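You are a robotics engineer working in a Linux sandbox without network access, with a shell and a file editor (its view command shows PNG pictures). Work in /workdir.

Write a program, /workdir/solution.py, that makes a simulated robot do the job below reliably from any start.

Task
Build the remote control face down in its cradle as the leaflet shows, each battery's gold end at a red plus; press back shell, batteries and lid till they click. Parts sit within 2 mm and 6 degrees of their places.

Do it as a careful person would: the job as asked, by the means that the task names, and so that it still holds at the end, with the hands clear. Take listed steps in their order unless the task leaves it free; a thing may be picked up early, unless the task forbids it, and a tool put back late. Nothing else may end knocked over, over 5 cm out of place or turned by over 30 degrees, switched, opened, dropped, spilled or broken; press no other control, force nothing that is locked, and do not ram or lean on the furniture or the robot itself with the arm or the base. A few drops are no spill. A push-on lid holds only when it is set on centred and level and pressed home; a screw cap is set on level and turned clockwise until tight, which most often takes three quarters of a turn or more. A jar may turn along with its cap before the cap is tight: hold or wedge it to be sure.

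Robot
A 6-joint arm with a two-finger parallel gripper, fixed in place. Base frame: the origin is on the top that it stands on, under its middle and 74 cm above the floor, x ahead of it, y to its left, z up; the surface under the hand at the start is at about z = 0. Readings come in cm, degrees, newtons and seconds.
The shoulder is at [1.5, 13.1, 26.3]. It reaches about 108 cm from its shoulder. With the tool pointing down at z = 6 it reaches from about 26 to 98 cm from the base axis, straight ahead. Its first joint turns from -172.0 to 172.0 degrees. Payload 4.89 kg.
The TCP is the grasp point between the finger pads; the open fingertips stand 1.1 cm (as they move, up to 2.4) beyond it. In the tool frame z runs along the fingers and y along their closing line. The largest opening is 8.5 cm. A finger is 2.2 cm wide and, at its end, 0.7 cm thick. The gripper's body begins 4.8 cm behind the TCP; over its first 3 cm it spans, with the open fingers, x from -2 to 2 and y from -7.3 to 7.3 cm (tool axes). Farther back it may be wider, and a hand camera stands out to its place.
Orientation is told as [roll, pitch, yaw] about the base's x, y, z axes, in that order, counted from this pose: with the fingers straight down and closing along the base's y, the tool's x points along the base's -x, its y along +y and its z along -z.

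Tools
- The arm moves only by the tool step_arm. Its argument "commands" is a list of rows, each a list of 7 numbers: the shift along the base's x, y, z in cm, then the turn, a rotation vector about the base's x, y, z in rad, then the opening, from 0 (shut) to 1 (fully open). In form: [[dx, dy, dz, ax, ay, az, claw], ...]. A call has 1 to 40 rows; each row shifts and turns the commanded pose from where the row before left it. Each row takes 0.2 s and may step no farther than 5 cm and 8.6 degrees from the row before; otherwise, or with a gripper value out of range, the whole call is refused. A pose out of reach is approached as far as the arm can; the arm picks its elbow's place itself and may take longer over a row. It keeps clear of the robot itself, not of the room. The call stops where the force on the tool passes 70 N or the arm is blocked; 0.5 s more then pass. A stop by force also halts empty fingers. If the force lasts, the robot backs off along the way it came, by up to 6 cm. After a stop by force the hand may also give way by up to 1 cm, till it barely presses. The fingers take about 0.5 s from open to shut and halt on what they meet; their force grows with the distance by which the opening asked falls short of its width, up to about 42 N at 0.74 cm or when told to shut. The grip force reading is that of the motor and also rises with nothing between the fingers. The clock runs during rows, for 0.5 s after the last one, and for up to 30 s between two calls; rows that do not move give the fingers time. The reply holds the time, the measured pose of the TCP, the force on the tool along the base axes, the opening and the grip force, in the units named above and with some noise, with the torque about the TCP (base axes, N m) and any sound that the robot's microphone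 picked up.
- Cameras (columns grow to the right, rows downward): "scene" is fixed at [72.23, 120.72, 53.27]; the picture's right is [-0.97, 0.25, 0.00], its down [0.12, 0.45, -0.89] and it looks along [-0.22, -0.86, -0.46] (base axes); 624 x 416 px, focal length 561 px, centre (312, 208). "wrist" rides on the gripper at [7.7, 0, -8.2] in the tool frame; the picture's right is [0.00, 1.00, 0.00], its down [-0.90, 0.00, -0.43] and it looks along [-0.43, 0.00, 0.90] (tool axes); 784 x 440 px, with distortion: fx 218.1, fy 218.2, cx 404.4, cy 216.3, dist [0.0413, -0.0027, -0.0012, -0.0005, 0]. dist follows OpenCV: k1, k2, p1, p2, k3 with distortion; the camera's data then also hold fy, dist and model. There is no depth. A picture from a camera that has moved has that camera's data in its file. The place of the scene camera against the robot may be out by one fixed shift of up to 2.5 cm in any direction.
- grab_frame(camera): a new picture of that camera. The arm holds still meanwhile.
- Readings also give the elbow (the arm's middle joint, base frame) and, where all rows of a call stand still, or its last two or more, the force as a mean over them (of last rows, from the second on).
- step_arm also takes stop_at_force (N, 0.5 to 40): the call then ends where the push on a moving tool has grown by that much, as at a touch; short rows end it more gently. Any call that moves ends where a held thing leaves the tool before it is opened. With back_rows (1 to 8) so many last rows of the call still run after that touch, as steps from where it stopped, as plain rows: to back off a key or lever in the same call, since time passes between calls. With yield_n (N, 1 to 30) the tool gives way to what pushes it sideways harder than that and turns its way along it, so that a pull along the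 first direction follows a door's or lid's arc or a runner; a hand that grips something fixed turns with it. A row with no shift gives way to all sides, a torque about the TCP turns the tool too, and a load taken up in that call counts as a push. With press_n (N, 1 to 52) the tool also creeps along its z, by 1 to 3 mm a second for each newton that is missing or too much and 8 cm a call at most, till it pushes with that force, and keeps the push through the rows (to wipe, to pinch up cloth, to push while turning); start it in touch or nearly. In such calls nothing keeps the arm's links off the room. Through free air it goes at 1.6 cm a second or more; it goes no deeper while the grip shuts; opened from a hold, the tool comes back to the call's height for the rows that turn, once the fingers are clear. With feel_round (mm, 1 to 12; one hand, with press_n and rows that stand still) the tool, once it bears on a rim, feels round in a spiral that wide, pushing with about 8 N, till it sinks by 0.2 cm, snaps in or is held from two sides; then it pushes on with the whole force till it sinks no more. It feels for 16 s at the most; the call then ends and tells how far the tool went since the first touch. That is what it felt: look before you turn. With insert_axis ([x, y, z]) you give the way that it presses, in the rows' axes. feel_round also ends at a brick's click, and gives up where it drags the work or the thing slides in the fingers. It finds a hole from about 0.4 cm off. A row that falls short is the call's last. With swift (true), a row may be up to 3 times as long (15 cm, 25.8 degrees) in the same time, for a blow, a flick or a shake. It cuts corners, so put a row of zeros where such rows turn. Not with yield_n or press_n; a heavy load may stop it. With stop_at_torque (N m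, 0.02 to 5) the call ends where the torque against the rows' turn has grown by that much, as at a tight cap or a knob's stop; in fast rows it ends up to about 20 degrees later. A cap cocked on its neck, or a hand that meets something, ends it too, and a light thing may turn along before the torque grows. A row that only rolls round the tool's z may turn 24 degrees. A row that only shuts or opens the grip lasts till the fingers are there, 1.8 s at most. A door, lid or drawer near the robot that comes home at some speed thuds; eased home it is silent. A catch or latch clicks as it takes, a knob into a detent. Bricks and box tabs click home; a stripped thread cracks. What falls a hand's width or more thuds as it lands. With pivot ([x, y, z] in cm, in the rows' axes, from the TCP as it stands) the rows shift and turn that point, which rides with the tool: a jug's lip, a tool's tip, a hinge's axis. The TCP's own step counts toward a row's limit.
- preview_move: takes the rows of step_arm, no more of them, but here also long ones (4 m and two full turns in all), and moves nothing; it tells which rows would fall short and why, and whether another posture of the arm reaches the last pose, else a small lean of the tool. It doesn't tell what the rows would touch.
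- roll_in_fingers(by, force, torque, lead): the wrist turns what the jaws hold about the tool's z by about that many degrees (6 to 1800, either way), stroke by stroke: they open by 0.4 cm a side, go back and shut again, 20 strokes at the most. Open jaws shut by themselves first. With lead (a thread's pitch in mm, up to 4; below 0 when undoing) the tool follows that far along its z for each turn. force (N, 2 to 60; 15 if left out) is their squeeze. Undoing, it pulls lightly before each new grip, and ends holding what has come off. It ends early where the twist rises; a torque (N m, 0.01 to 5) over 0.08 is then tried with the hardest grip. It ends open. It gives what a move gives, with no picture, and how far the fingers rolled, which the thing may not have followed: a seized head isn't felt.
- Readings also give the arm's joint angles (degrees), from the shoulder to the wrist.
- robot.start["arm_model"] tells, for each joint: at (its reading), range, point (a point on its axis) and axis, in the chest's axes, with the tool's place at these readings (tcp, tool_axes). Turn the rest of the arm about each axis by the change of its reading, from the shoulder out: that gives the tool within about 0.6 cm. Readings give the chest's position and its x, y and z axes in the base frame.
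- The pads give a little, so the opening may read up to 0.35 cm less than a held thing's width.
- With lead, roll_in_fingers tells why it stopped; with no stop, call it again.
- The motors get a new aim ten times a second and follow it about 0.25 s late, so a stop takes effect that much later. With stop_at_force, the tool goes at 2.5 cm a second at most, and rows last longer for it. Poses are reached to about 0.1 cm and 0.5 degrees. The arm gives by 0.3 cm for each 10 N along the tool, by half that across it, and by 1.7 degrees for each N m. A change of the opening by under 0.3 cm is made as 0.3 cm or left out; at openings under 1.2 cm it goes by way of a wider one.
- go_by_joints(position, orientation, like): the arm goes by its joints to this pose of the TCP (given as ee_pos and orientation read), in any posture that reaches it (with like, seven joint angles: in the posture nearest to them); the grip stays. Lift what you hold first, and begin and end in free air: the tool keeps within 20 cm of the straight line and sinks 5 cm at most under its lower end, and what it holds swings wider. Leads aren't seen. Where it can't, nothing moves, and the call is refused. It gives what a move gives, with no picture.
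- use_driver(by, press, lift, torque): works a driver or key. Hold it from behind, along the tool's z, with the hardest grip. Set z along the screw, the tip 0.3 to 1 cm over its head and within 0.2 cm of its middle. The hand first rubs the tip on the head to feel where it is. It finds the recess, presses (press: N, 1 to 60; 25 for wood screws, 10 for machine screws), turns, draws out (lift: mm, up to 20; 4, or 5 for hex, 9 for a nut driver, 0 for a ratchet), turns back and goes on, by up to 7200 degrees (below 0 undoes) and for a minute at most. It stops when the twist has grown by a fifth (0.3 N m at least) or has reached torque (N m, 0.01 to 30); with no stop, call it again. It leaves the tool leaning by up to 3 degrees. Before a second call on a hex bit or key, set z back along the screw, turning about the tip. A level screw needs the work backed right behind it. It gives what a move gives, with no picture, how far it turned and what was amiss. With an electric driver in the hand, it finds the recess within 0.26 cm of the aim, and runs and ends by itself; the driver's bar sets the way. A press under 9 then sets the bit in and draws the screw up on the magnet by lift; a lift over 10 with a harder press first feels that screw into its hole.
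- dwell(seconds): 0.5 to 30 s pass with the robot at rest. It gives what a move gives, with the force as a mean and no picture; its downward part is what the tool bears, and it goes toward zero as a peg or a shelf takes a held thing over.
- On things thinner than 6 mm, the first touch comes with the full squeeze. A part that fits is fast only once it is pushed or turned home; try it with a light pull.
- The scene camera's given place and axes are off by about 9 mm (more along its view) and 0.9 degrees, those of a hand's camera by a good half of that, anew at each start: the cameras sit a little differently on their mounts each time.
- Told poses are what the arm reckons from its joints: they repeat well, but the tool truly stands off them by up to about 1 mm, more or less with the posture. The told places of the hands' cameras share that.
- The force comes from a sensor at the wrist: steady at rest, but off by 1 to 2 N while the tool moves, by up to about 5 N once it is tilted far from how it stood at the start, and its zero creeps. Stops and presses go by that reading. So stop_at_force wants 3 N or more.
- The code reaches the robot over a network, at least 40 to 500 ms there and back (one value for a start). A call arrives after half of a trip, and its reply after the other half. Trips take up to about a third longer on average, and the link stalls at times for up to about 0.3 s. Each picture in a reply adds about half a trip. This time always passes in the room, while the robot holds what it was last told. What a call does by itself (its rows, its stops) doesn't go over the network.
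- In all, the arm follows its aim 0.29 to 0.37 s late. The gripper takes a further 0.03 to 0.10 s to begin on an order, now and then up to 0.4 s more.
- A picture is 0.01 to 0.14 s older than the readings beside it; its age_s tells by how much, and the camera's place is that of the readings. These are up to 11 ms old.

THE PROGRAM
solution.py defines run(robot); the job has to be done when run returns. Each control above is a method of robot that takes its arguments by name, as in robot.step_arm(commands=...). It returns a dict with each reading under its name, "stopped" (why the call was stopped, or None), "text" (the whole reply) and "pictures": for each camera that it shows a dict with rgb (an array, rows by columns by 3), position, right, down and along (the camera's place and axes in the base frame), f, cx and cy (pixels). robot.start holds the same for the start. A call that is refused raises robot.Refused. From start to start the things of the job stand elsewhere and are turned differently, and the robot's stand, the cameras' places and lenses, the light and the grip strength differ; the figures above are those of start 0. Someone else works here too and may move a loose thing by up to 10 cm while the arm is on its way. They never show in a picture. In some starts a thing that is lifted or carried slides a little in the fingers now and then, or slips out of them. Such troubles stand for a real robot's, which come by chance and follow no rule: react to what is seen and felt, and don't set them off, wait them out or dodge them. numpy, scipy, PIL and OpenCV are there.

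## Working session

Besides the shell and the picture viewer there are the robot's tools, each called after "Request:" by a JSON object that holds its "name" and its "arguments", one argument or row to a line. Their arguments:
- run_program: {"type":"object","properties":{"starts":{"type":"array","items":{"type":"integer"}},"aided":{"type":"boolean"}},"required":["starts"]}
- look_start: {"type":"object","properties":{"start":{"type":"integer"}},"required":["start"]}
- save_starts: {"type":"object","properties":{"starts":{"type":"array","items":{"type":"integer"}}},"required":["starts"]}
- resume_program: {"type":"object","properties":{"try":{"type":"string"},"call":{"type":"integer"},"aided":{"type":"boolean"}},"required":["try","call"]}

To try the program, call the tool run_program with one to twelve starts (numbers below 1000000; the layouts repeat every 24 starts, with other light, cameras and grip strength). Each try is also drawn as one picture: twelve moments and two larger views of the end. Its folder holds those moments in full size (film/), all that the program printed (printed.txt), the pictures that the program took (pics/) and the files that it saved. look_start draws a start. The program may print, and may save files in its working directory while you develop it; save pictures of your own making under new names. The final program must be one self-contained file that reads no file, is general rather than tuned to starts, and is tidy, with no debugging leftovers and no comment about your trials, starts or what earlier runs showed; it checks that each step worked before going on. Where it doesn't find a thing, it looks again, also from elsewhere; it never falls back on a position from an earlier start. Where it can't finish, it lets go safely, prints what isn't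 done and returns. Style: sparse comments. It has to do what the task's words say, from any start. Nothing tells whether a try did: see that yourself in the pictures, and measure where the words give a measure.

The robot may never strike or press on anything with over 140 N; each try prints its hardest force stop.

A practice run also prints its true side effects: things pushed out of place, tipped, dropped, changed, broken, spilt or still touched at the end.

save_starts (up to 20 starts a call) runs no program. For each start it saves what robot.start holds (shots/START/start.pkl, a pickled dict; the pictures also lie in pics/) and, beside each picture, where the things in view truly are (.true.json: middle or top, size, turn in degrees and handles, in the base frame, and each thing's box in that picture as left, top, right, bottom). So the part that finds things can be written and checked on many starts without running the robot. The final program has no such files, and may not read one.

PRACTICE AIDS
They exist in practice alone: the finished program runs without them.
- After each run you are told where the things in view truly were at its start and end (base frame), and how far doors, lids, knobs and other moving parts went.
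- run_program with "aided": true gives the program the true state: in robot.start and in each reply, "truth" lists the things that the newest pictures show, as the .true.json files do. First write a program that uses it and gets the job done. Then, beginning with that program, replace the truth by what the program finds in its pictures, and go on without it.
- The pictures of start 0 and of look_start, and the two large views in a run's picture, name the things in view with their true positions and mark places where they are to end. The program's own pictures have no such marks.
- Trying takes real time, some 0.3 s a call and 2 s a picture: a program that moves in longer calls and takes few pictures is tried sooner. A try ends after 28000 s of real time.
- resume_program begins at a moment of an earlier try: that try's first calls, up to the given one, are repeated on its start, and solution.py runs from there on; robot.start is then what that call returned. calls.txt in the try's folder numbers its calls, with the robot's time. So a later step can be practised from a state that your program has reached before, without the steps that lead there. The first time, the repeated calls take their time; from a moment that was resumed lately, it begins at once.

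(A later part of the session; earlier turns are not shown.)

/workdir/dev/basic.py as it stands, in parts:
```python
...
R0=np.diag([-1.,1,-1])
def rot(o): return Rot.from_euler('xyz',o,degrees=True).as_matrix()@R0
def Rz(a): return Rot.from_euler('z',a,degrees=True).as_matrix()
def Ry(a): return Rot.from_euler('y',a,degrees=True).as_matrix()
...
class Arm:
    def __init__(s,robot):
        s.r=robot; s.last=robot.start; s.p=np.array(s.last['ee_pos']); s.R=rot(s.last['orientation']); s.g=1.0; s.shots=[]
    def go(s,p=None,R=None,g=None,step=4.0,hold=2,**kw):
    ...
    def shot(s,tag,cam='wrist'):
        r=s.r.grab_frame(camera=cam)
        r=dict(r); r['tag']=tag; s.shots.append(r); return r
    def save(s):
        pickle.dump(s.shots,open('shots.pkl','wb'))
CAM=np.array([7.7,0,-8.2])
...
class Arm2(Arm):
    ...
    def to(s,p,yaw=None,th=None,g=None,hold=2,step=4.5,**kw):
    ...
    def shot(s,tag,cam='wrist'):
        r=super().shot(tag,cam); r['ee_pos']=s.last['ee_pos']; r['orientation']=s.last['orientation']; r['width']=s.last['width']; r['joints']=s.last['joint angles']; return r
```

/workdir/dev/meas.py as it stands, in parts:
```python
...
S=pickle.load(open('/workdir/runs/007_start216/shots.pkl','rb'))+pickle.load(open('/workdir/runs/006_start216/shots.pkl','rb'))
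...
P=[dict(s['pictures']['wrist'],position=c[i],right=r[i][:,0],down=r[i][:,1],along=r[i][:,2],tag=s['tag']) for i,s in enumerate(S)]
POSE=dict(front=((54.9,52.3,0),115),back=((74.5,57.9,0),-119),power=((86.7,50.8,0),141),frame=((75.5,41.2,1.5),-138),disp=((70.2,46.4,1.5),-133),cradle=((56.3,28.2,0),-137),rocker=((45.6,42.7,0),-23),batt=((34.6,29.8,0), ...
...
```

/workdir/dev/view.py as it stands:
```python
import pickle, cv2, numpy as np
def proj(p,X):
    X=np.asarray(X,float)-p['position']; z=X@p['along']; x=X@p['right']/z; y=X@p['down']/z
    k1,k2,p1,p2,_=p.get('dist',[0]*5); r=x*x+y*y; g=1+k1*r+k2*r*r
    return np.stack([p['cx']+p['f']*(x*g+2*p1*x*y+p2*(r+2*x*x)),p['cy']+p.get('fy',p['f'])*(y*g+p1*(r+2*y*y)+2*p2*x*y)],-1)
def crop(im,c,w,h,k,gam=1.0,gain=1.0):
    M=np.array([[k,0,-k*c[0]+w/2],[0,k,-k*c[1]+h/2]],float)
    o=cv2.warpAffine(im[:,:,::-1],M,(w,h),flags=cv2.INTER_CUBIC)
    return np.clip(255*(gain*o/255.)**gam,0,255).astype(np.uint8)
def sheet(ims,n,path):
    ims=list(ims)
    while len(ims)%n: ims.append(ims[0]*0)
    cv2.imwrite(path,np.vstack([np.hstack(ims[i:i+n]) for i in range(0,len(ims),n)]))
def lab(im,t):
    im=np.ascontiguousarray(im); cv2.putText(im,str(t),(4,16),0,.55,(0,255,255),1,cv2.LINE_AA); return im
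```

View /workdir/tmp/a.png

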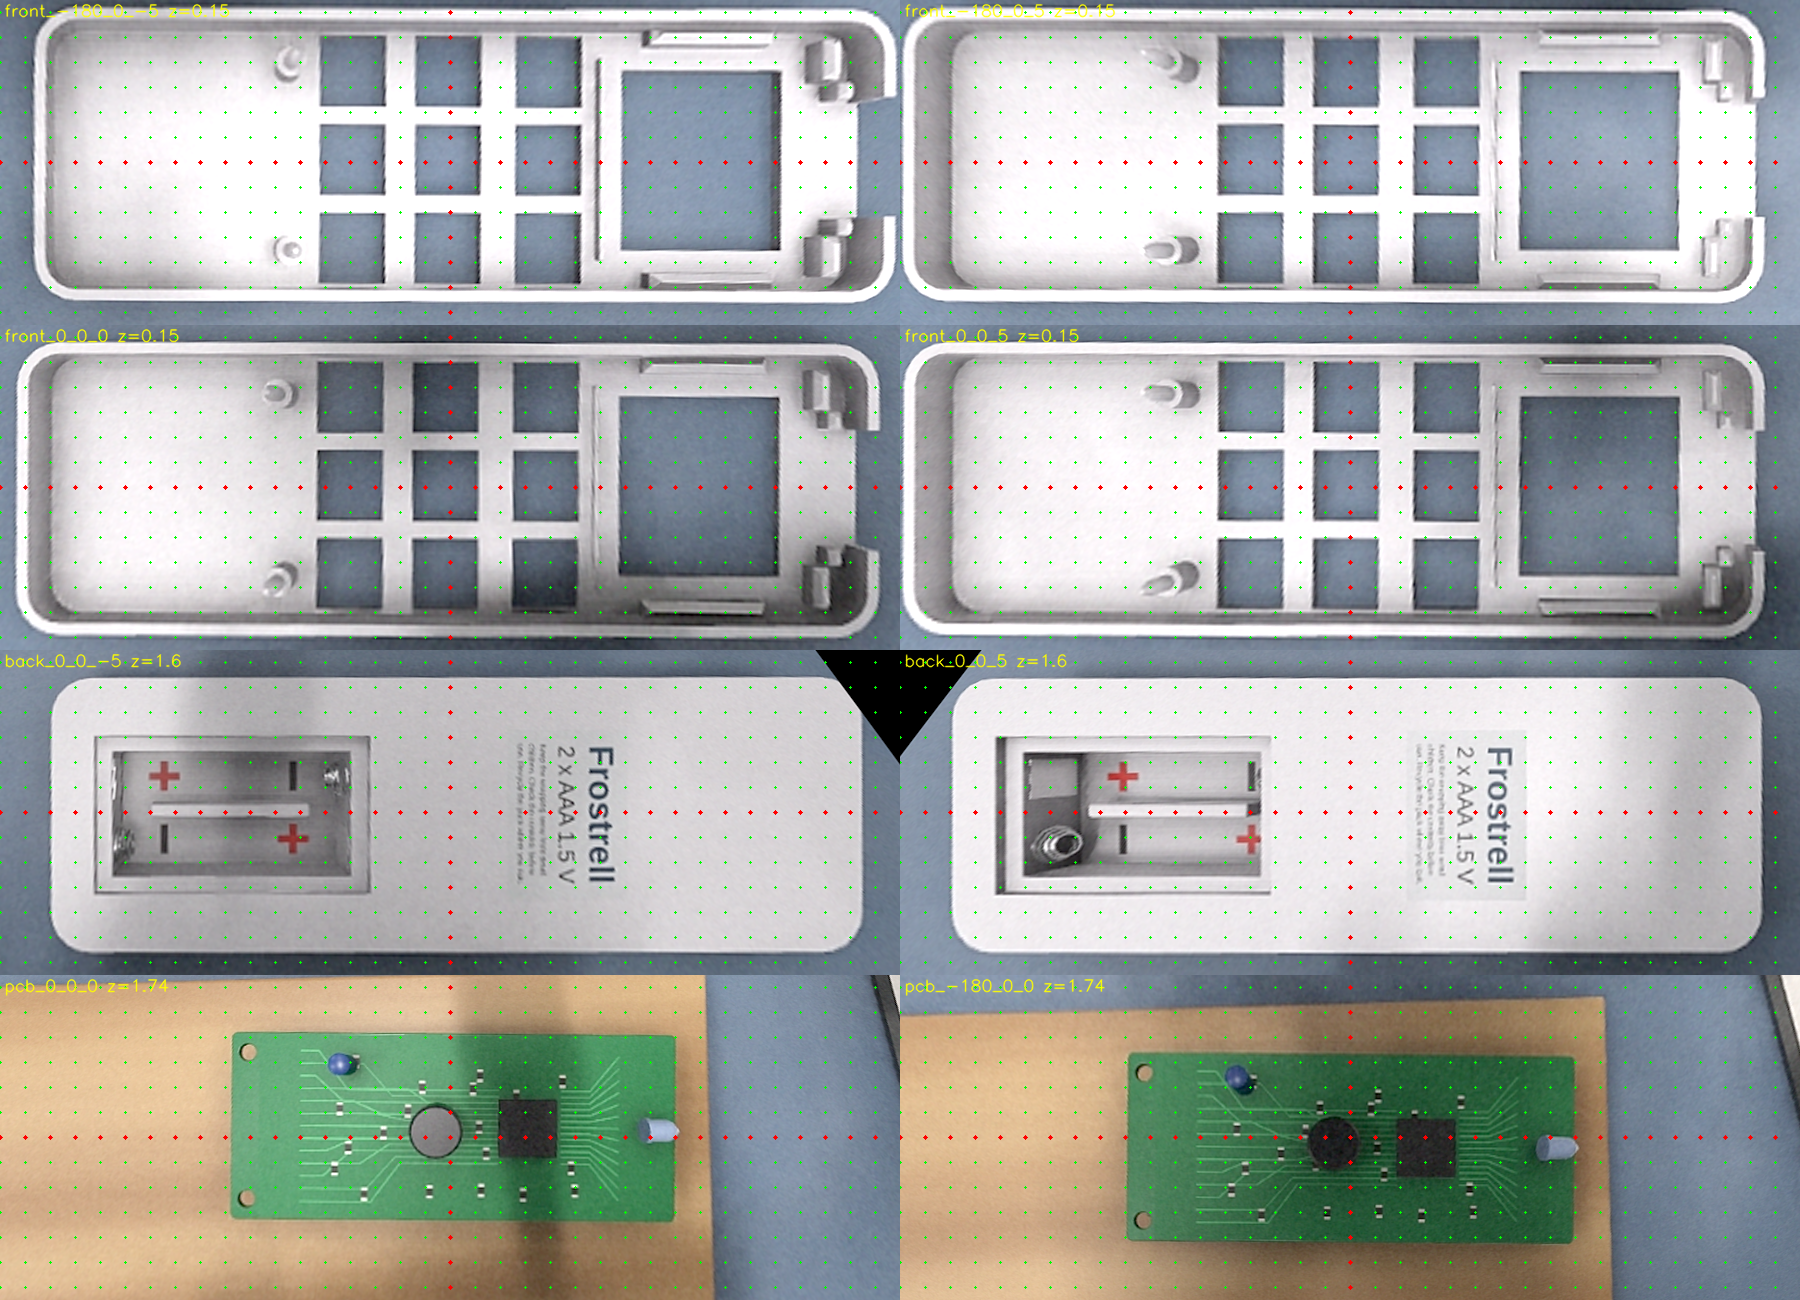

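```bash
cd /workdir; mkdir -p src; cat > src/a_base.py <<'EOF'
"""Builds the remote control in its cradle. Lengths in cm, poses as 4x4 matrices."""
import cv2
import numpy as np
from scipy.spatial.transform import Rotation

UP = np.array([0.0, 0.0, 1.0])


def turn(axis, degrees):
    return Rotation.from_euler(axis, degrees, degrees=True).as_matrix()


def pose(p=(0, 0, 0), R=np.eye(3)):
    T = np.eye(4)
    T[:3, :3], T[:3, 3] = R, p
    return T


def flat(x, y, z, yaw=0.0):
    return pose((x, y, z), turn('z', yaw))


def inv(T):
    return pose(-T[:3, :3].T @ T[:3, 3], T[:3, :3].T)


def apply(T, points):
    return np.asarray(points, float) @ T[:3, :3].T + T[:3, 3]


def nudged(T, twist):
    """T after a small shift and turn given in its own axes."""
    return T @ pose(twist[:3], Rotation.from_rotvec(twist[3:]).as_matrix())


def twist_of(T):
    return np.r_[T[:3, 3], Rotation.from_matrix(T[:3, :3]).as_rotvec()]


def adjoint(T):
    R, p = T[:3, :3], T[:3, 3]
    return np.block([[R, np.cross(p, R.T).T], [np.zeros((3, 3)), R]])


def yaw_of(T):
    return np.degrees(np.arctan2(T[1, 0] - T[0, 1], T[0, 0] + T[1, 1]))


def tilt_of(T):
    return np.degrees(np.arccos(np.clip(T[2, 2], -1, 1)))


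def gap(A, B):
    """Distance and angle between two poses."""
    t = twist_of(inv(A) @ B)
    return np.linalg.norm(t[:3]), np.degrees(np.linalg.norm(t[3:]))


def wrap(degrees):
    return (degrees + 180) % 360 - 180


def unit(v):
    return np.asarray(v, float) / np.linalg.norm(v)
EOF
cat > src/b_shape.py <<'EOF'
from a_base import *  # dev


# ---------------------------------------------------------------- shapes

def rect(w, h, x=0.0, y=0.0, r=0.0):
    if not r:
        return np.array([(-w, -h), (w, -h), (w, h), (-w, h)]) / 2 + (x, y)
    a = np.radians((np.arange(4)[:, None] * 90 + np.linspace(180, 270, 5)).ravel())
    return np.repeat(rect(w - 2 * r, h - 2 * r, x, y), 5, 0) + r * np.c_[np.cos(a), np.sin(a)]


def disc(r, x=0.0, y=0.0, n=16):
    a = np.arange(n) * 2 * np.pi / n
    return r * np.c_[np.cos(a), np.sin(a)] + (x, y)


class Shape:
    """A body as flat faces; faces that look alike share a tone, and each tone has a paint."""

    def __init__(self):
        self.faces, self.paints = [], []

    def tone(self, paint):
        self.paints.append(paint)
        return len(self.paints) - 1

    def face(self, loops, tone, T):
        self.faces.append(([apply(T, loop) for loop in loops], tone))

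    def prism(self, ring, z0, z1, paint, holes=(), top=None, T=np.eye(4)):
        lower = [np.c_[q, np.full(len(q), z0)] for q in [ring] + [h[::-1] for h in holes]]
        upper = [np.c_[q, np.full(len(q), z1)] for q in [ring if top is None else top] + [h[::-1] for h in holes]]
        self.face(upper, self.tone(paint), T)
        self.face([q[::-1] for q in lower], self.tone(paint), T)
        for a, b in zip(lower, upper):
            for i in range(len(a)):
                if i == 0 or unit(a[i] - a[i - 1]) @ unit(a[i - 1] - a[i - 2]) < 0.8:
                    tone = self.tone(paint)
                self.face([[a[i - 1], a[i], b[i], b[i - 1]]], tone, T)
        return self

    def box(self, w, h, x, y, z0, z1, paint, bevel=0.0):
        self.prism(rect(w, h, x, y), z0, z1 - bevel, paint)
        if bevel:
            self.prism(rect(w, h, x, y), z1 - bevel, z1, paint, top=rect(w - 2 * bevel, h - 2 * bevel, x, y))
        return self

    def mark(self, ring, z, paint):
        self.face([np.c_[ring, np.full(len(ring), z + 0.003)]], self.tone(paint), np.eye(4))
        return self

    def done(self):
        loops = [(i, q) for i, (qs, _) in enumerate(self.faces) for q in qs]
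        self.a = np.vstack([q for _, q in loops])
        self.b = np.vstack([np.roll(q, -1, 0) for _, q in loops])
        self.owner = np.concatenate([np.full(len(q), i) for i, q in loops])
        self.normal = np.array([unit(np.cross(qs[0], np.roll(qs[0], -1, 0)).sum(0)) for qs, _ in self.faces])
        self.anchor = np.array([qs[0][0] for qs, _ in self.faces])
        self.tones = np.array([t for _, t in self.faces])
        self.low, self.high = self.a.min(0), self.a.max(0)
        self.corners = np.array([(x, y, z) for x in (0, 1) for y in (0, 1) for z in (0, 1)]) \
            * (self.high - self.low) + self.low
        self.middle = (self.low + self.high) / 2
        return self


def spread(first, count):
    """Runs of consecutive integers, and the run that each belongs to."""
    run = np.repeat(np.arange(len(count)), count)
    return np.arange(len(run)) + (first - np.cumsum(count) + count)[run], run


def render(bodies, f, centre, size):
    """Tone (0 for none, counted on through the bodies) and nearness per pixel for (shape, pose in the lens) pairs."""
    w, h = size
    best, base = np.zeros(w * h, np.int64), 1
    for shape, T in bodies:
        a, b, n = apply(T, shape.a), apply(T, shape.b), shape.normal @ T[:3, :3].T
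        d = (n * apply(T, shape.anchor)).sum(1)
        shown = (d < -1e-6) & (np.bincount(shape.owner, a[:, 2] < 0.5) == 0)
        keep = shown[shape.owner]
        a, b, face = f * a[keep, :2] / a[keep, 2:] + centre, f * b[keep, :2] / b[keep, 2:] + centre, shape.owner[keep]
        rows = np.clip(np.ceil(np.sort(np.c_[a[:, 1], b[:, 1]])), 0, h).astype(int)
        y, e = spread(rows[:, 0], rows[:, 1] - rows[:, 0])
        x = a[e, 0] + (y - a[e, 1]) * (b[e, 0] - a[e, 0]) / (b[e, 1] - a[e, 1])
        x = np.clip(np.ceil(x), 0, w).astype(int)
        order = np.argsort((face[e] * h + y) * (w + 1) + x)
        x, y, face = x[order].reshape(-1, 2), y[order][::2], face[e][order][::2]
        plane = n[face] / d[face, None] * 2.0 ** 30
        start = (plane[:, 1] * (y - centre[1]) - plane[:, 0] * centre[0]) / f + plane[:, 2]
        x, s = spread(x[:, 0], x[:, 1] - x[:, 0])
        near = (start[s] + (plane[:, 0] / f)[s] * x).astype(np.int64)
        np.maximum.at(best, (y * w)[s] + x, near << 14 | (shape.tones[face] + base)[s])
        base += len(shape.paints)
    best = best.reshape(h, w)
    return best & 16383, (best >> 14).astype(np.float32) / 2.0 ** 30
EOF
cat > src/d_fit.py <<'EOF'
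from b_shape import *  # dev


# ---------------------------------------------------------------- fitting shapes to pictures

def blur(image, sigma):
    return cv2.GaussianBlur(image, (0, 0), sigma, borderType=cv2.BORDER_REPLICATE)


def total(image):
    return image[..., 0] + image[..., 1] + image[..., 2]


class Eye:
    """The hand camera's lens, and the correction of its told place."""

    def __init__(self, picture):
        self.f = np.array([picture['f'], picture.get('fy', picture['f'])])
        self.centre = np.array([picture['cx'], picture['cy']])
        self.dist = picture.get('dist', np.zeros(5))
        self.fix = np.eye(4)
        self.softness = 0.9

    def pixels(self, x, y):
        k1, k2, p1, p2, k3 = (float(k) for k in self.dist)
        r = np.minimum(x * x + y * y, 9)
        g = 1 + r * (k1 + r * (k2 + r * k3))
        return (self.centre[0] + self.f[0] * (x * g + 2 * p1 * x * y + p2 * (r + 2 * x * x)),
                self.centre[1] + self.f[1] * (y * g + p1 * (r + 2 * y * y) + 2 * p2 * x * y))


class View:
    """A picture, with what of the hand stands in it."""

    def __init__(self, eye, picture, tool=None, hand=()):
        self.eye, self.rgb, self.tool, self.hand = eye, picture['rgb'], tool, list(hand)
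        axes = np.c_[picture['right'], picture['down'], picture['along']]
        self.told = pose(picture['position'], Rotation.from_matrix(axes).as_matrix())

    @property
    def lens(self):
        return self.told @ self.eye.fix

    def project(self, points):
        q = apply(inv(self.lens), points)
        z = np.maximum(q[..., 2], 1e-3)
        return self.eye.pixels(q[..., 0] / z, q[..., 1] / z)

    def sample(self, u, v, soften=0.0):
        image = self.rgb.astype(np.float32)
        u, v = u.astype(np.float32), v.astype(np.float32)
        h, w = image.shape[:2]
        return (cv2.remap(blur(image, soften) if soften else image, u, v, cv2.INTER_CUBIC, None, cv2.BORDER_REPLICATE),
                (u > 1) & (v > 1) & (u < w - 2) & (v < h - 2))


class Patch:
    """The undistorted part of a view round some points, at a given zoom."""

    def __init__(self, view, points, zoom, margin=14):
        eye = view.eye
        self.view, self.f = view, eye.f[0] * zoom
        q = apply(inv(view.lens), points)
        q = np.clip(q[:, :2] / np.maximum(q[:, 2:], 0.5), (-1.8, -1.0), (1.7, 1.0)) * self.f
        self.centre = margin - q.min(0)
        self.size = tuple(int(n) for n in np.ptp(q, axis=0) + 2 * margin)
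        self.x, self.y = np.meshgrid(*[(np.arange(n) - c) / self.f for n, c in zip(self.size, self.centre)])
        soften = max(0.5, 0.9 / zoom)
        self.sigma = zoom * np.hypot(soften, eye.softness)
        self.image, self.valid = view.sample(*eye.pixels(self.x, self.y), soften)
        if view.hand:
            self.valid &= self.draw(view.hand)[0] == 0
        self.reach = np.ones((2 * int(1.7 * self.sigma) + 1,) * 2, np.uint8)
        self.inner = cv2.erode(self.valid.astype(np.uint8), self.reach) > 0

    def draw(self, bodies):
        back = inv(self.view.lens)
        return render([(s, back @ T) for s, T in bodies], self.f, self.centre, self.size)

    def colours(self, tone):
        """The colour that each tone has, locally, in the picture."""
        h, w = tone.shape
        cell = int(3 * self.sigma) + 1
        rows, columns = h // cell + 1, w // cell + 1
        rank = np.cumsum(np.bincount(tone.ravel()) > 0) - 1
        count = rank[-1] + 1
        key = ((rank[tone] * rows + (np.arange(h) // cell)[:, None]) * columns + np.arange(w) // cell).ravel()
        edge = np.zeros((h, w), np.float32)
        edge[1:-1, 1:-1] = (tone[1:-1, 2:] != tone[1:-1, :-2]) | (tone[2:, 1:-1] != tone[:-2, 1:-1])
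        weight = self.valid * np.exp(-5 * self.sigma * blur(edge, self.sigma)) + 1e-9

        def local(values):
            sums = np.bincount(key, values.ravel(), count * rows * columns).astype(np.float32)
            sums = sums.reshape(count, rows, columns)
            wide = cv2.sepFilter2D(sums.reshape(-1, columns), -1, np.float32([0.4, 1, 0.4]), np.float32([1]))
            wide = wide.reshape(sums.shape)
            out = wide + 1e-4 * sums.sum((1, 2), keepdims=True)
            out[:, 1:] += 0.4 * wide[:, :-1]
            out[:, :-1] += 0.4 * wide[:, 1:]
            return out.ravel()

        norm = local(weight) + 1e-12
        means = np.stack([local(weight * self.image[..., c]) / norm for c in range(3)], -1)
        return means[key].reshape(h, w, 3)

    def compare(self, bodies):
        """Draws the bodies in the picture's own colours; gives the slopes and weights for moving the first."""
        tone, near = self.draw(bodies)
        mine = (tone > 0) & (tone <= len(bodies[0][0].paints))
        paint = self.colours(tone)
        front = cv2.dilate(near, self.reach)
        own = cv2.dilate(near * mine, self.reach)
        dx, dy = np.zeros_like(paint), np.zeros_like(paint)
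        dx[:, 1:-1] = (paint[:, 2:] - paint[:, :-2]) * (tone[:, 2:] != tone[:, :-2])[..., None]
        dy[1:-1] = (paint[2:] - paint[:-2]) * (tone[2:] != tone[:-2])[..., None]
        dx, dy = blur(dx, self.sigma) / 2, blur(dy, self.sigma) / 2
        steep = total(dx * dx + dy * dy) * self.sigma ** 2
        rest = self.image - blur(paint, self.sigma)
        dx, dy, rest = (q - cv2.blur(q, (2 * int(3 * self.sigma) + 1,) * 2) for q in (dx, dy, rest))
        noise = blur(total(rest * rest), 1.5 * self.sigma)
        weight = 1 / (6 + noise + 0.12 * blur(steep, 1.5 * self.sigma)) / self.sigma ** 2
        use = self.inner & (own > 0) & (own > 0.998 * front) & (steep > 0.3)
        self.tone, self.mine, self.paint = tone, mine, paint
        return use, own[use], dx[use], dy[use], rest[use], weight[use]

    def equations(self, bodies):
        """Normal equations for a small twist of the first body, in the lens's axes."""
        use, near, dx, dy, rest, weight = self.compare(bodies)
        x, y, zero = self.x[use], self.y[use], np.zeros(len(near))
        du = self.f * np.c_[near, zero, -x * near, -x * y, 1 + x * x, -y]
        dv = self.f * np.c_[zero, near, -y * near, -1 - y * y, x * y, x]
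        xx, xy, yy = (weight * total(q) for q in (dx * dx, dx * dy, dy * dy))
        H = du.T @ (xx[:, None] * du + xy[:, None] * dv) + dv.T @ (xy[:, None] * du + yy[:, None] * dv)
        g = du.T @ (weight * total(dx * rest)) + dv.T @ (weight * total(dy * rest))
        return H, -g


def refine(shape, T, views, others=(), zooms=(0.5, 1, 2), slack=(1, 1, 1, 0.5, 0.5, 0.5), prior=None, rounds=5):
    """Moves the shape till its edges lie on those in the views. slack: how far it may stray from prior, own axes."""
    prior = T if prior is None else prior
    hold = np.diag(1 / np.square(slack))
    for zoom in zooms:
        patches = [Patch(v, apply(T, shape.corners), zoom) for v in views]
        for _ in range(rounds):
            H, g = hold.copy(), -hold @ twist_of(inv(prior) @ T)
            for patch in patches:
                A = adjoint(inv(patch.view.lens) @ T)
                h, b = patch.equations([(shape, T), *others])
                H, g = H + A.T @ h @ A, g + A.T @ b
            step = np.linalg.solve(H, g) * 1.3
            moved = nudged(T, step)
            far = np.abs(apply(moved, shape.corners) - apply(T, shape.corners)).max()
            T = moved
            if far < 0.012 / zoom:
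                break
    return T
EOF
cat > dev/models0.py <<'EOF'
import sys; sys.path.insert(0,'/workdir/src')
from d_fit import *
from types import SimpleNamespace as NS
G={}
def model(**par):
    def deco(f):
        G[f.__name__]=(f,par); return f
    return deco
def build(name,**over):
    f,p=G[name]; return f(NS(**{**p,**over})).done()
@model(W=5.5,L=16.2,r=.8,t=.2,H=1.,fl=.16,kw=1.4,kl=1.3,px=1.77,py=1.95,ky=-.02,ww=3.55,wl=3.2,wy=5.,qx=1.85,qy=-3.2,qr=.25,qh=.7,pr=.13,ph=1.2,gap=2.4,
       sx=2.35,sw=.25,sl=2.2,sy=5.,sh=.55,by=2.93,bw=.1,bl=3.8,bh=.26,ax=1.9,aw=.8,al=.3,ay=7.2,ah=.65,cx=1.35,cw=.3,cl=.3,cy=7.45,ch=.65)
def front(p):
    s=Shape(); o=rect(p.W,p.L,r=p.r); i=rect(p.W-2*p.t,p.L-2*p.t,r=p.r-p.t)
    s.prism(o,0,p.fl,'shell',holes=[rect(p.kw,p.kl,a*p.px,p.ky+b*p.py) for a in(-1,0,1) for b in(-1,0,1)]+[rect(p.ww,p.wl,0,p.wy)])
    g=p.gap/2; o=np.roll(o,5,0); i=np.roll(i,5,0)
    s.prism(np.vstack([[(-g,p.L/2)],o,[(g,p.L/2),(g,p.L/2-p.t)],i[::-1],[(-g,p.L/2-p.t)]]),p.fl,p.H,'shell')
    for k in(-1,1):
        s.prism(disc(p.qr,k*p.qx,p.qy),p.fl,p.qh,'shell').prism(disc(p.pr,k*p.qx,p.qy),p.qh,p.ph,'shell',top=disc(p.pr*.6,k*p.qx,p.qy))
        s.box(p.sw,p.sl,k*p.sx,p.sy,p.fl,p.sh,'shell',.08).box(p.aw,p.al,k*p.ax,p.ay,p.fl,p.ah,'shell',.08).box(p.cw,p.cl,k*p.cx,p.cy,p.fl,p.ch,'shell',.08)
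    return s.box(p.bl,p.bw,0,p.by,p.fl,p.bh,'shell')
@model(W=8.1,L=19.4,H=1.2,pw=5.4,pl=4.8,py=5.5,ph=1.6,gx=3.2,gy=6.1,gw=.8,gl=2.,gh=2.2,b=.25,ey=8.55,ew=3.2,el=.8,sx=3.2,sy=8.85,sr=.33,sh=1.3,a0=-1.1,a1=-.1,a2=1.1,aw=.4,ah=1.1)
def cradle(p):
    s=Shape().box(p.W,p.L,0,0,0,p.H,'cradle')
    s.mark(np.array([(-p.aw,p.a0),(p.aw,p.a0),(p.aw,p.a1),(p.ah,p.a1),(0,p.a2),(-p.ah,p.a1),(-p.aw,p.a1)]),p.H,'yellow')
    for k in(-1,1):
        s.box(p.pw,p.pl,0,k*p.py,p.H,p.ph,'cradle').box(p.ew,p.el,0,k*p.ey,p.H,p.gh,'cradle',p.b)
        for j in(-1,1): s.box(p.gw,p.gl,j*p.gx,k*p.gy,p.H,p.gh,'cradle',p.b).prism(disc(p.sr,j*p.sx,k*p.sy),p.H,p.sh,'steel')
    return s
def keys(p,spots,outline,paint):
    s=Shape().prism(outline,p.c,p.c+p.t,paint)
    for x,y in spots: s.box(p.cw,p.cl,x,y,0,p.c,paint).box(p.pw,p.pl,x,y,p.c+p.t,p.h,paint).mark(disc(p.r,x,y),p.h,'black')
    return s
K=dict(c=.45,t=.08,cw=1.25,cl=1.15,pw=1.05,pl=1.25,h=.8,r=.25)
@model(**K,W=1.4,L=1.7)
def power(p): return keys(p,[(0,0)],rect(p.W,p.L),'orange')
@model(**K,W=1.4,L=3.7,py=1.95)
def rocker(p): return keys(p,[(0,-p.py/2),(0,p.py/2)],rect(p.W,p.L),'navy')
@model(**K,W=5.0,L=5.6,px=1.77,py=1.95,a=.87,b=.97,d=.97)
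def mat(p):
    w,l=p.W/2,p.L/2
    return keys(p,[(a*p.px,b*p.py) for a,b in((0,1),(0,0),(1,0),(-1,-1),(0,-1),(1,-1))],np.array([(-w,-l),(w,-l),(w,p.b),(p.a,p.b),(p.a,l),(-p.a,l),(-p.a,-p.d),(-w,-p.d)]),'grey')
@model(W=2.35,L=.8,H=1.2,tw=2.9,tl=.25,t0=0.01,t1=.7,ty=0.)
def ir(p): return Shape().box(p.W,p.L,0,0,0,p.H,'ruby').box(p.tw,p.tl,0,p.ty,p.t0,p.t1,'ruby')
@model(W=4.4,L=4.,H=.4,iw=4.05,il=3.65,f=.12,ww=3.5,wl=3.1)
def frame(p): return Shape().prism(rect(p.W,p.L),0,p.f,'black',holes=[rect(p.ww,p.wl)]).prism(rect(p.W,p.L),p.f,p.H,'black',holes=[rect(p.iw,p.il)])
@model(W=3.9,L=3.5,h=.15,H=.3,l=2.95,sw=3.6,sl=.45,sy=-1.48,sh=.25)
def disp(p): return Shape().box(p.W,p.L,0,0,0,p.h,'glass').box(p.W,p.l,0,p.L/2-p.l/2,p.h,p.H,'white').box(p.sw,p.sl,0,p.sy,p.h,p.sh,'pink')
@model(W=3.1,L=5.4,H=.16,a=.5,y0=-1.,y1=0.)
def lid(p): return Shape().box(p.W,p.L,0,0,0,p.H,'shell').mark(np.array([(-p.a,p.y0),(p.a,p.y0),(0,p.y1)]),p.H,'slate')
@model(W=4.6,L=10.8,H=.14,hx=1.85,hy=-5.05,hr=.2,br=.6,by=-.35,bx=0.,bh=1.,cw=1.4,cy=1.85,cx=0.,ch=.3,kx=-1.6,ky=-2.6,kr=.25,kh=.8,lr=.25,l0=4.7,l1=5.5)
def pcb(p):
    s=Shape().prism(rect(p.W,p.L,r=.15),0,p.H,'green',holes=[disc(p.hr,k*p.hx,p.hy) for k in(-1,1)])
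    s.prism(disc(p.br,p.bx,p.by),p.H,p.bh,'black').box(p.cw,p.cw,p.cx,p.cy,p.H,p.ch,'black').prism(disc(p.kr,p.kx,p.ky),p.H,p.kh,'navy')
    return s.prism(disc(p.lr,0,-p.H-p.lr),p.l0,p.l1,'grey',T=pose(R=turn('x',-90)))
@model(r=.52,y0=-2.2,y1=1.,y2=2.12,y3=2.22,nr=.18)
def batt(p):
    T=pose(R=turn('x',-90))
    return Shape().prism(disc(p.r),p.y0,p.y1,'black',T=T).prism(disc(p.r),p.y1,p.y2,'gold',T=T).prism(disc(p.nr),p.y2,p.y3,'steel',T=T)
@model(W=5.5,L=16.2,r=.8,H=1.6,z0=.0,by=-4.45,rw=3.2,rl=5.55,rz=1.42,bw=2.55,bl=4.85,fz=.3,dw=.25,dl=3.3,dz=.85,mx=.7,my=1.45,ma=.7,mb=.16)
def back(p):
    s=Shape(); o=rect(p.W,p.L,r=p.r)
    s.prism(o,p.rz,p.H,'shell',holes=[rect(p.rw,p.rl,0,p.by)]).prism(o,p.fz,p.rz,'shell',holes=[rect(p.bw,p.bl,0,p.by)]).prism(o,p.z0,p.fz,'shell')
    s.box(p.dw,p.dl,0,p.by,p.fz,p.dz,'shell')
    for k in(-1,1):
        s.mark(rect(p.ma,p.mb,k*p.mx,p.by+k*p.my),p.fz,'red').mark(rect(p.mb,p.ma,k*p.mx,p.by+k*p.my),p.fz,'red'); s.faces[-1]=(s.faces[-1][0],s.faces[-2][1])
        s.mark(rect(p.ma,p.mb,-k*p.mx,p.by+k*p.my),p.fz,'black')
    return s
EOF
cat > dev/pfit.py <<'EOF'
import sys,time,json
from models0 import *
from meas import P,POSE,S
from view import sheet,lab
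np.set_printoptions(precision=3,suppress=True,linewidth=170)
POSE['cradle']=((55.78,30.45,0),-135.6); POSE['batt']=((34.6,29.8,.52),65)
eye=Eye(P[0]); eye.softness=.6
from basic import rot
def views(name):
    out=[]
    for i,p in enumerate(P):
        if p['tag'].split('_')[0]==name and (i<84 or name=='front' or name in('power',)):
            tool=pose(S[i]['ee_pos'],rot(S[i]['orientation'])); h=Shape().box(3,9,0,8,-7,1.5,'x').box(3,9,0,-8,-7,1.5,'x').box(4,10,0,0,-7,-4,'x').done()
            v=View(eye,p,tool,[(h,tool)]); v.tag=p['tag']; out.append(v)
    return out
def overlay(v,bodies,zoom=3,gain=1.4,size=None):
    pt=Patch(v,apply(bodies[0][1],bodies[0][0].corners),zoom); t,_=pt.draw(bodies)
    im,_=v.sample(*v.eye.pixels(pt.x,pt.y)); im=np.clip(255*(gain*np.maximum(im[:,:,::-1],0)/255)**.7,0,255).astype(np.uint8)
    e=np.zeros(t.shape,bool); e[:-1,:-1]=(t[1:,:-1]!=t[:-1,:-1])|(t[:-1,1:]!=t[:-1,:-1])
    im[e]=(.45*im[e]+.55*np.array([255,0,255])).astype(np.uint8)
    if size:
        o=np.zeros((size[1],size[0],3),np.uint8); k=min(1,size[0]/im.shape[1],size[1]/im.shape[0]); im=cv2.resize(im,None,fx=k,fy=k,interpolation=cv2.INTER_AREA)[:size[1],:size[0]]; o[:im.shape[0],:im.shape[1]]=im; im=o
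    return im
def pfit(name,fixed=(),iters=5,zoom=2,V=None,T=None,over={}):
    V=V or views(name); par={**G[name][1],**over}; par0=dict(par); keys=[k for k in par if k not in fixed]
    T=flat(*POSE[name][0],POSE[name][1]) if T is None else T
    sh=build(name,**par); sl=(1,1,.3,.05,.05,.3) if name!='batt' else (1,1,.3,.05,.001,.3)
    T=refine(sh,T,V,slack=sl); off=[np.zeros(3) for v in V]
    for it in range(iters):
        sh=build(name,**par); n=len(keys); N=n+6+3*len(V); H=np.zeros((N,N)); g=np.zeros(N)
        alt=[build(name,**{**par,k:par[k]+.01}) for k in keys]
        for j,v in enumerate(V):
            Tv=pose(off[j])@T; pt=Patch(v,apply(Tv,sh.corners),zoom if name not in('cradle','front','back','pcb') else 1.5)
            use,near,dx,dy,rest,w=pt.compare([(sh,Tv)]); tone=pt.tone; paint=pt.paint
            x,y,z=pt.x[use],pt.y[use],0*near
            du=pt.f*np.c_[near,z,-x*near,-x*y,1+x*x,-y]; dv=pt.f*np.c_[z,near,-y*near,-1-y*y,x*y,x]
            A=adjoint(inv(v.lens)@Tv); J=-(dx[:,:,None]*(du@A)[:,None]+dy[:,:,None]*(dv@A)[:,None])
            cols=[]; pres=np.bincount(tone.ravel(),minlength=len(sh.paints)+1)>0
            for k,a in zip(keys,alt):
                d=[]
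                for sg in(1,-1):
                    s2=build(name,**{**par,k:par[k]+sg*.025}) if j==0 else CACHE[k,sg]
                    CACHE[k,sg]=s2
                    t2,_=pt.draw([(s2,Tv)]); ch=np.argwhere(t2!=tone); im=np.zeros_like(paint)
                    if len(ch):
                        done=np.zeros(len(ch),bool); want=t2[ch[:,0],ch[:,1]]
                        for oy,ox in NB:
                            yy=np.clip(ch[:,0]+oy,0,tone.shape[0]-1); xx=np.clip(ch[:,1]+ox,0,tone.shape[1]-1); m=~done&(tone[yy,xx]==want)
                            im[ch[m,0],ch[m,1]]=paint[yy[m],xx[m]]-paint[ch[m,0],ch[m,1]]; done|=m
                    d.append(im)
                q=blur((d[0]-d[1])/.05,pt.sigma); q=q-cv2.blur(q,(2*int(3*pt.sigma)+1,)*2); cols.append(q[use])
            Jf=np.concatenate([np.stack(cols,-1),J,J[:,:,:3]@T[:3,:3].T],-1).reshape(-1,n+9); W=np.repeat(w,3)
            idx=np.r_[np.arange(n+6),n+6+3*j+np.arange(3)]
            H[np.ix_(idx,idx)]+=Jf.T@(W[:,None]*Jf); g[idx]+=Jf.T@(W*rest.ravel())
        pr=np.r_[np.full(n,1/.15**2),1/np.square([1,1,.02,.003,.003 if name!='batt' else 1e-4,.3]),np.full(3*len(V),1/.004**2)]
        cur=np.r_[[par[k]-par0[k] for k in keys],0,0,T[2,3]-POSE[name][0][2],twist_of(inv(flat(0,0,0,yaw_of(T)))@T)[3:5],0,np.concatenate(off)]
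        d=np.linalg.solve(H+np.diag(pr),g-pr*cur)*1.2; sd=np.sqrt(np.diag(np.linalg.inv(H+np.diag(pr))))
        for k,q in zip(keys,d): par[k]+=float(np.clip(q,-.08,.08))
        T=nudged(T,d[n:n+6]); off=[o+d[n+6+3*j:n+9+3*j] for j,o in enumerate(off)]
    print(name,T[:3,3],round(yaw_of(T),2),round(tilt_of(T),2),' '.join(f'{k}={par[k]:.3f}'+('?' if s>.02 else '') for k,s in zip(keys,sd)),'| off rms',np.std(off,0))
    return par,T,V,off
CACHE={}; NB=sorted([(a,b) for a in range(-3,4) for b in range(-3,4)],key=lambda t:t[0]**2+t[1]**2)[1:]
if __name__=='__main__':
    for name in sys.argv[1:]:
        t=time.time(); r=pfit(name); import pickle; pickle.dump((r[0],r[1],r[3]),open(f'../tmp/par_{name}.pkl','wb'))
EOF
cd dev; export OMP_NUM_THREADS=1 OPENBLAS_NUM_THREADS=1; (time python3 pfit.py front power rocker mat ir) 2>&1 | grep -v '^$' > ../tmp/o1 & (time python3 pfit.py frame disp lid pcb batt back cradle) 2>&1 | grep -v '^$' > ../tmp/o2; wait; cat ../tmp/o1 ../tmp/o2
```

```text
front [54.935 52.267 -0.032] 114.83 0.08 W=5.452 L=16.204 r=0.807 t=0.203 H=0.937 fl=0.207 kw=1.429 kl=1.329 px=1.767 py=1.955 ky=-0.014 ww=3.600 wl=3.202 wy=5.004 qx=1.801 qy=-3.253 qr=0.280 qh=0.657 pr=0.159 ph=1.249 gap=2.281 sx=2.366 sw=0.269 sl=2.366 sy=4.981 sh=0.522 by=2.923 bw=0.059 bl=4.034 bh=0.304 ax=1.910 aw=0.794 al=0.343 ay=7.230 ah=0.626 cx=1.325 cw=0.318 cl=0.300 cy=7.477 ch=0.637 | off rms [0.014 0.014 0.015]
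power [86.784 50.653 -0.006] 140.71 0.33 c=0.382 t=0.107 cw=1.285 cl=1.254? pw=1.017 pl=1.186 h=0.769 r=0.245 W=1.436 L=1.706 | off rms [0.004 0.002 0.003]
rocker [45.63  42.65  -0.044] -22.59 0.5 c=0.484 t=0.069 cw=1.284 cl=1.211 pw=1.052 pl=1.193 h=0.833 r=0.246 W=1.442 L=3.695 py=1.988 | off rms [0.012 0.008 0.004]
mat [49.545 -0.764 -0.064] -85.82 0.23 c=0.517 t=-0.001 cw=1.246 cl=1.136? pw=1.055 pl=1.241 h=0.797 r=0.244 W=4.974 L=5.599 px=1.766 py=1.952 a=0.917 b=0.961 d=1.019 | off rms [0.015 0.008 0.02 ]
ir [29.163 19.966 -0.015] 18.72 1.74 W=2.343 L=0.780 H=1.177 tw=3.024 tl=0.205 t0=-0.011 t1=0.589 ty=0.051 | off rms [0.007 0.01  0.01 ]
real	1m6.016s
user	1m3.226s
sys	0m1.878s
frame [75.498 41.14   1.475] -137.98 0.2 W=4.362 L=4.088 H=0.404 iw=3.964 il=3.661 f=0.120 ww=3.552 wl=3.066 | off rms [0.031 0.023 0.028]
disp [70.247 46.363  1.527] -132.92 0.1 W=3.867 L=3.483 h=0.134 H=0.274 l=2.872 sw=3.580 sl=0.497 sy=-1.430 sh=0.272 | off rms [0.015 0.012 0.006]
lid [44.297  7.143  1.628] -142.45 0.49 W=3.076 L=5.425 H=0.119 a=0.560 y0=-1.030 y1=0.078 | off rms [0.016 0.011 0.016]
pcb [50.626 15.536  1.597] -144.47 0.13 W=4.589 L=10.848 H=0.132 hx=1.799 hy=-5.041 hr=0.210 br=0.590 by=-0.394 bx=0.005 bh=1.061 cw=1.402 cy=1.806 cx=-0.008 ch=0.291 kx=-1.501 ky=-2.586 kr=0.246 kh=0.854 lr=0.257 l0=4.678 l1=5.537 | off rms [0.008 0.009 0.012]
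batt [34.628 29.745  0.533] 65.4 0.35 r=0.503 y0=-2.145 y1=0.994 y2=2.068 y3=2.237 nr=0.123 | off rms [0.009 0.009 0.009]
back [74.59  57.792  0.014] -118.96 0.13 W=5.482 L=16.184 r=0.784 H=1.598 z0=0.000? by=-4.477 rw=3.173 rl=5.518 rz=1.417 bw=2.554 bl=4.858 fz=0.358 dw=0.253 dl=3.397 dz=0.849 mx=0.710 my=1.453 ma=0.677 mb=0.164 | off rms [0.01  0.01  0.009]
cradle [55.808 30.407 -0.033] -135.07 0.12 W=8.257 L=19.351 H=1.238 pw=5.348 pl=4.875 py=5.527 ph=1.630 gx=3.183 gy=6.098 gw=0.797 gl=2.007 gh=2.185 b=0.241 ey=8.548 ew=3.181 el=0.845 sx=3.188 sy=8.786 sr=0.331 sh=1.361 a0=-1.107 a1=-0.128 a2=1.101 aw=0.405 ah=1.118 | off rms [0.013 0.016 0.009]
real	1m33.198s
user	1m30.667s
sys	0m1.653s
```

```bash
cd /workdir/dev; python3 -c "
from pfit import *
import pickle
ims=[]
for name,ids in (('front',(4,9,14)),('cradle',(1,7)),('frame',(2,4)),('ir',(1,)),('rocker',(1,3)),('mat',(2,)),('back',(7,))):
    par,T,off=pickle.load(open(f'../tmp/par_{name}.pkl','rb')); V=views(name)
    for i in ids: ims.append(lab(overlay(V[i],[(build(name,**par),pose(off[i])@T)],4 if name in('ir','rocker','frame') else 2,size=(600,400),gain=2 if name in('frame','cradle','rocker','ir') else 1.2),V[i].tag))
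sheet(ims,3,'../tmp/a.png')
"
```

```text
(no output)
```

View /workdir/tmp/a.png

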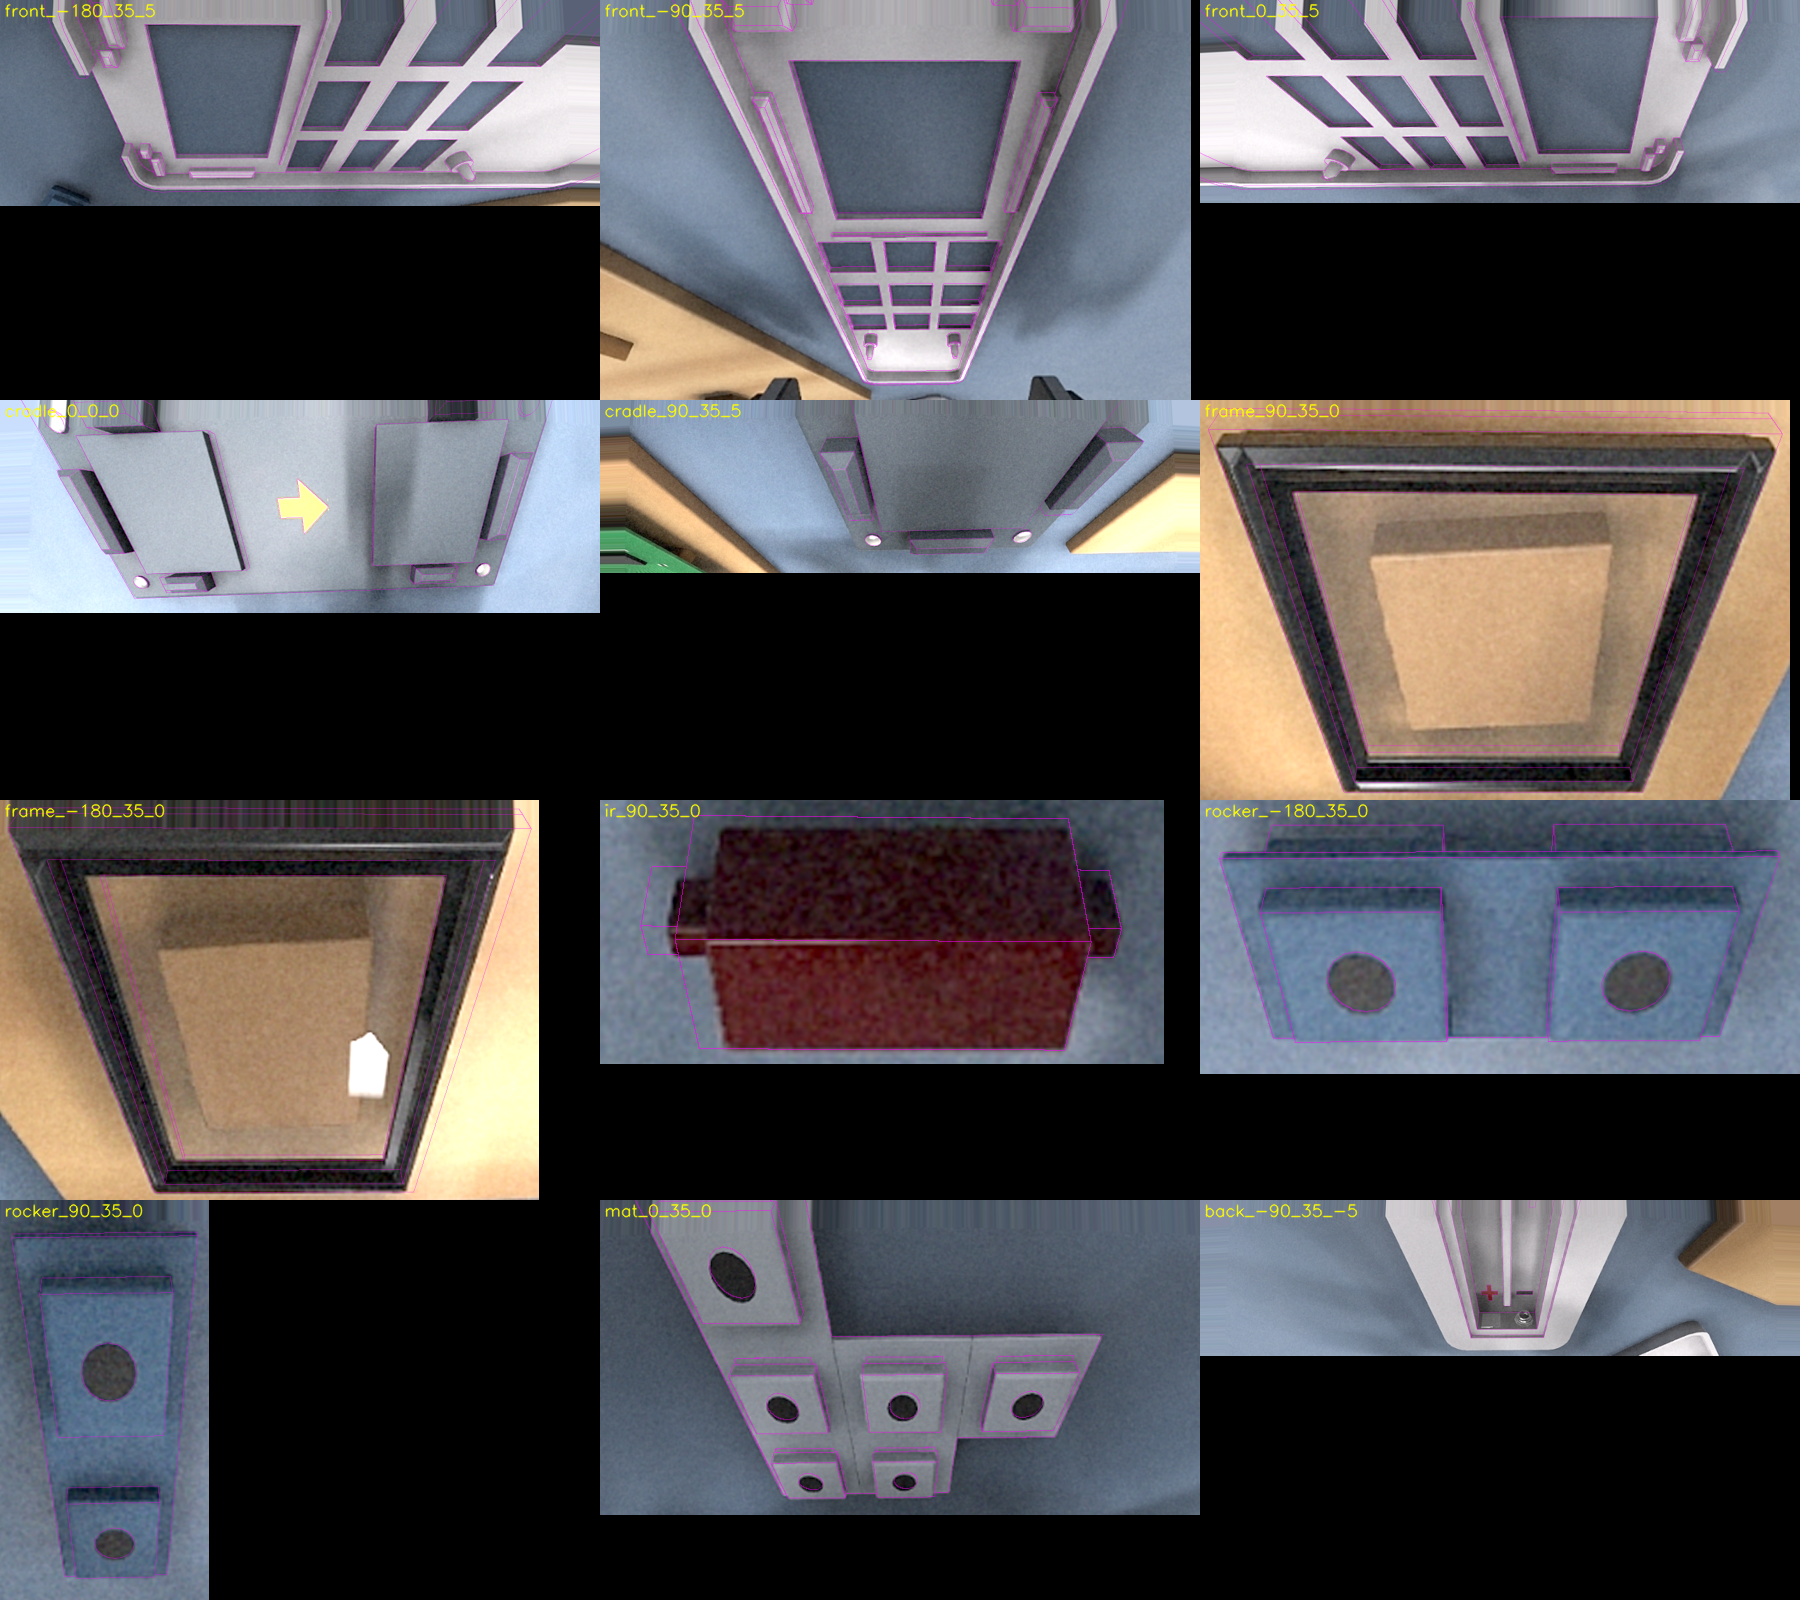

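```bash
cd /workdir
cat > solution.py <<'EOF'
import sys; sys.path.insert(0,'/workdir/dev')
from basic import *
def brief(r): return {k:r.get(k) for k in ('time_s','ee_pos','orientation','ft_force','mean force','width','grip_force','stopped')}
def run(robot):
    a=Arm2(robot); a.R=R0
    a.to([40,30,20]); r=a.to([36,40,5],hold=0); print(brief(r))
    for i in range(4): print(brief(robot.dwell(seconds=.5)))
    for d in (.03,.03,.03,-.03,-.03,-.03): print('small',d,brief(a.to(a.p+[d,0,0],hold=1)))
    for g in (1,.8,.65,.5,.35,.25,.15,.08,0):
        r=a.to([36,40,3.2],g=g,hold=4); a.shot(f'grip_{g}'); print('g',g,brief(r))
        r=robot.step_arm(commands=[[0,0,-.1,0,0,0,g]]*30,stop_at_force=3); print('   touch',brief(r)); 
        if g==1: print(r['text'])
        r=robot.dwell(seconds=.5); print('   dwell',brief(r))
        a.p=np.array(r['ee_pos']); a.R=rot(r['orientation'])
    a.to([36,40,10],g=1)
    for g in (.5,.54,.58,.56,.52,.2,.16,.12,.1,.14,1): r=a.to(a.p,g=g,hold=0); print(g,brief(r))
    for name,c,ys,h,d in (('back',(74.5,57.9,.5),(61,),4,10),('back',(78.5,54.,.5),(61,),4,8),('back',(68,61.5,.5),(-29,),4,8),('back',(81,54.3,.5),(120,),4,8),('frame',(75.5,41.2,1.7),(-48,42),5,10),('disp',(70.2,46.4,1.7),(-43,),5,10),('rocker',(45.6,42.7,.4),(-23,67),3.5,8),('ir',(29.1,20,.6),(109,),3.5,8),('lid',(44.3,7.2,1.7),(-52,),5,10),('pcb',(50.6,15.6,2),(-54,),5,12),('mat',(49.6,-.7,.4),(4,),4,9)):
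        for y in ys:
            th=50; R=Rz(y)@Ry(-th)@R0
            cam=np.array(c)-Rz(y)@np.array([d,0,0]); cam[2]=h
            p=cam-R@CAM
            a.to([*a.p[:2],12],th=0,hold=0); a.to([*p[:2],12],y,th,hold=2)
            r=a.to(p,hold=3); a.shot(f'{name}_{y}_low'); print(name,r['ft_force'])
    a.to([*a.p[:2],15],th=0)
    a.save()
EOF
```

```text
(no output)
```

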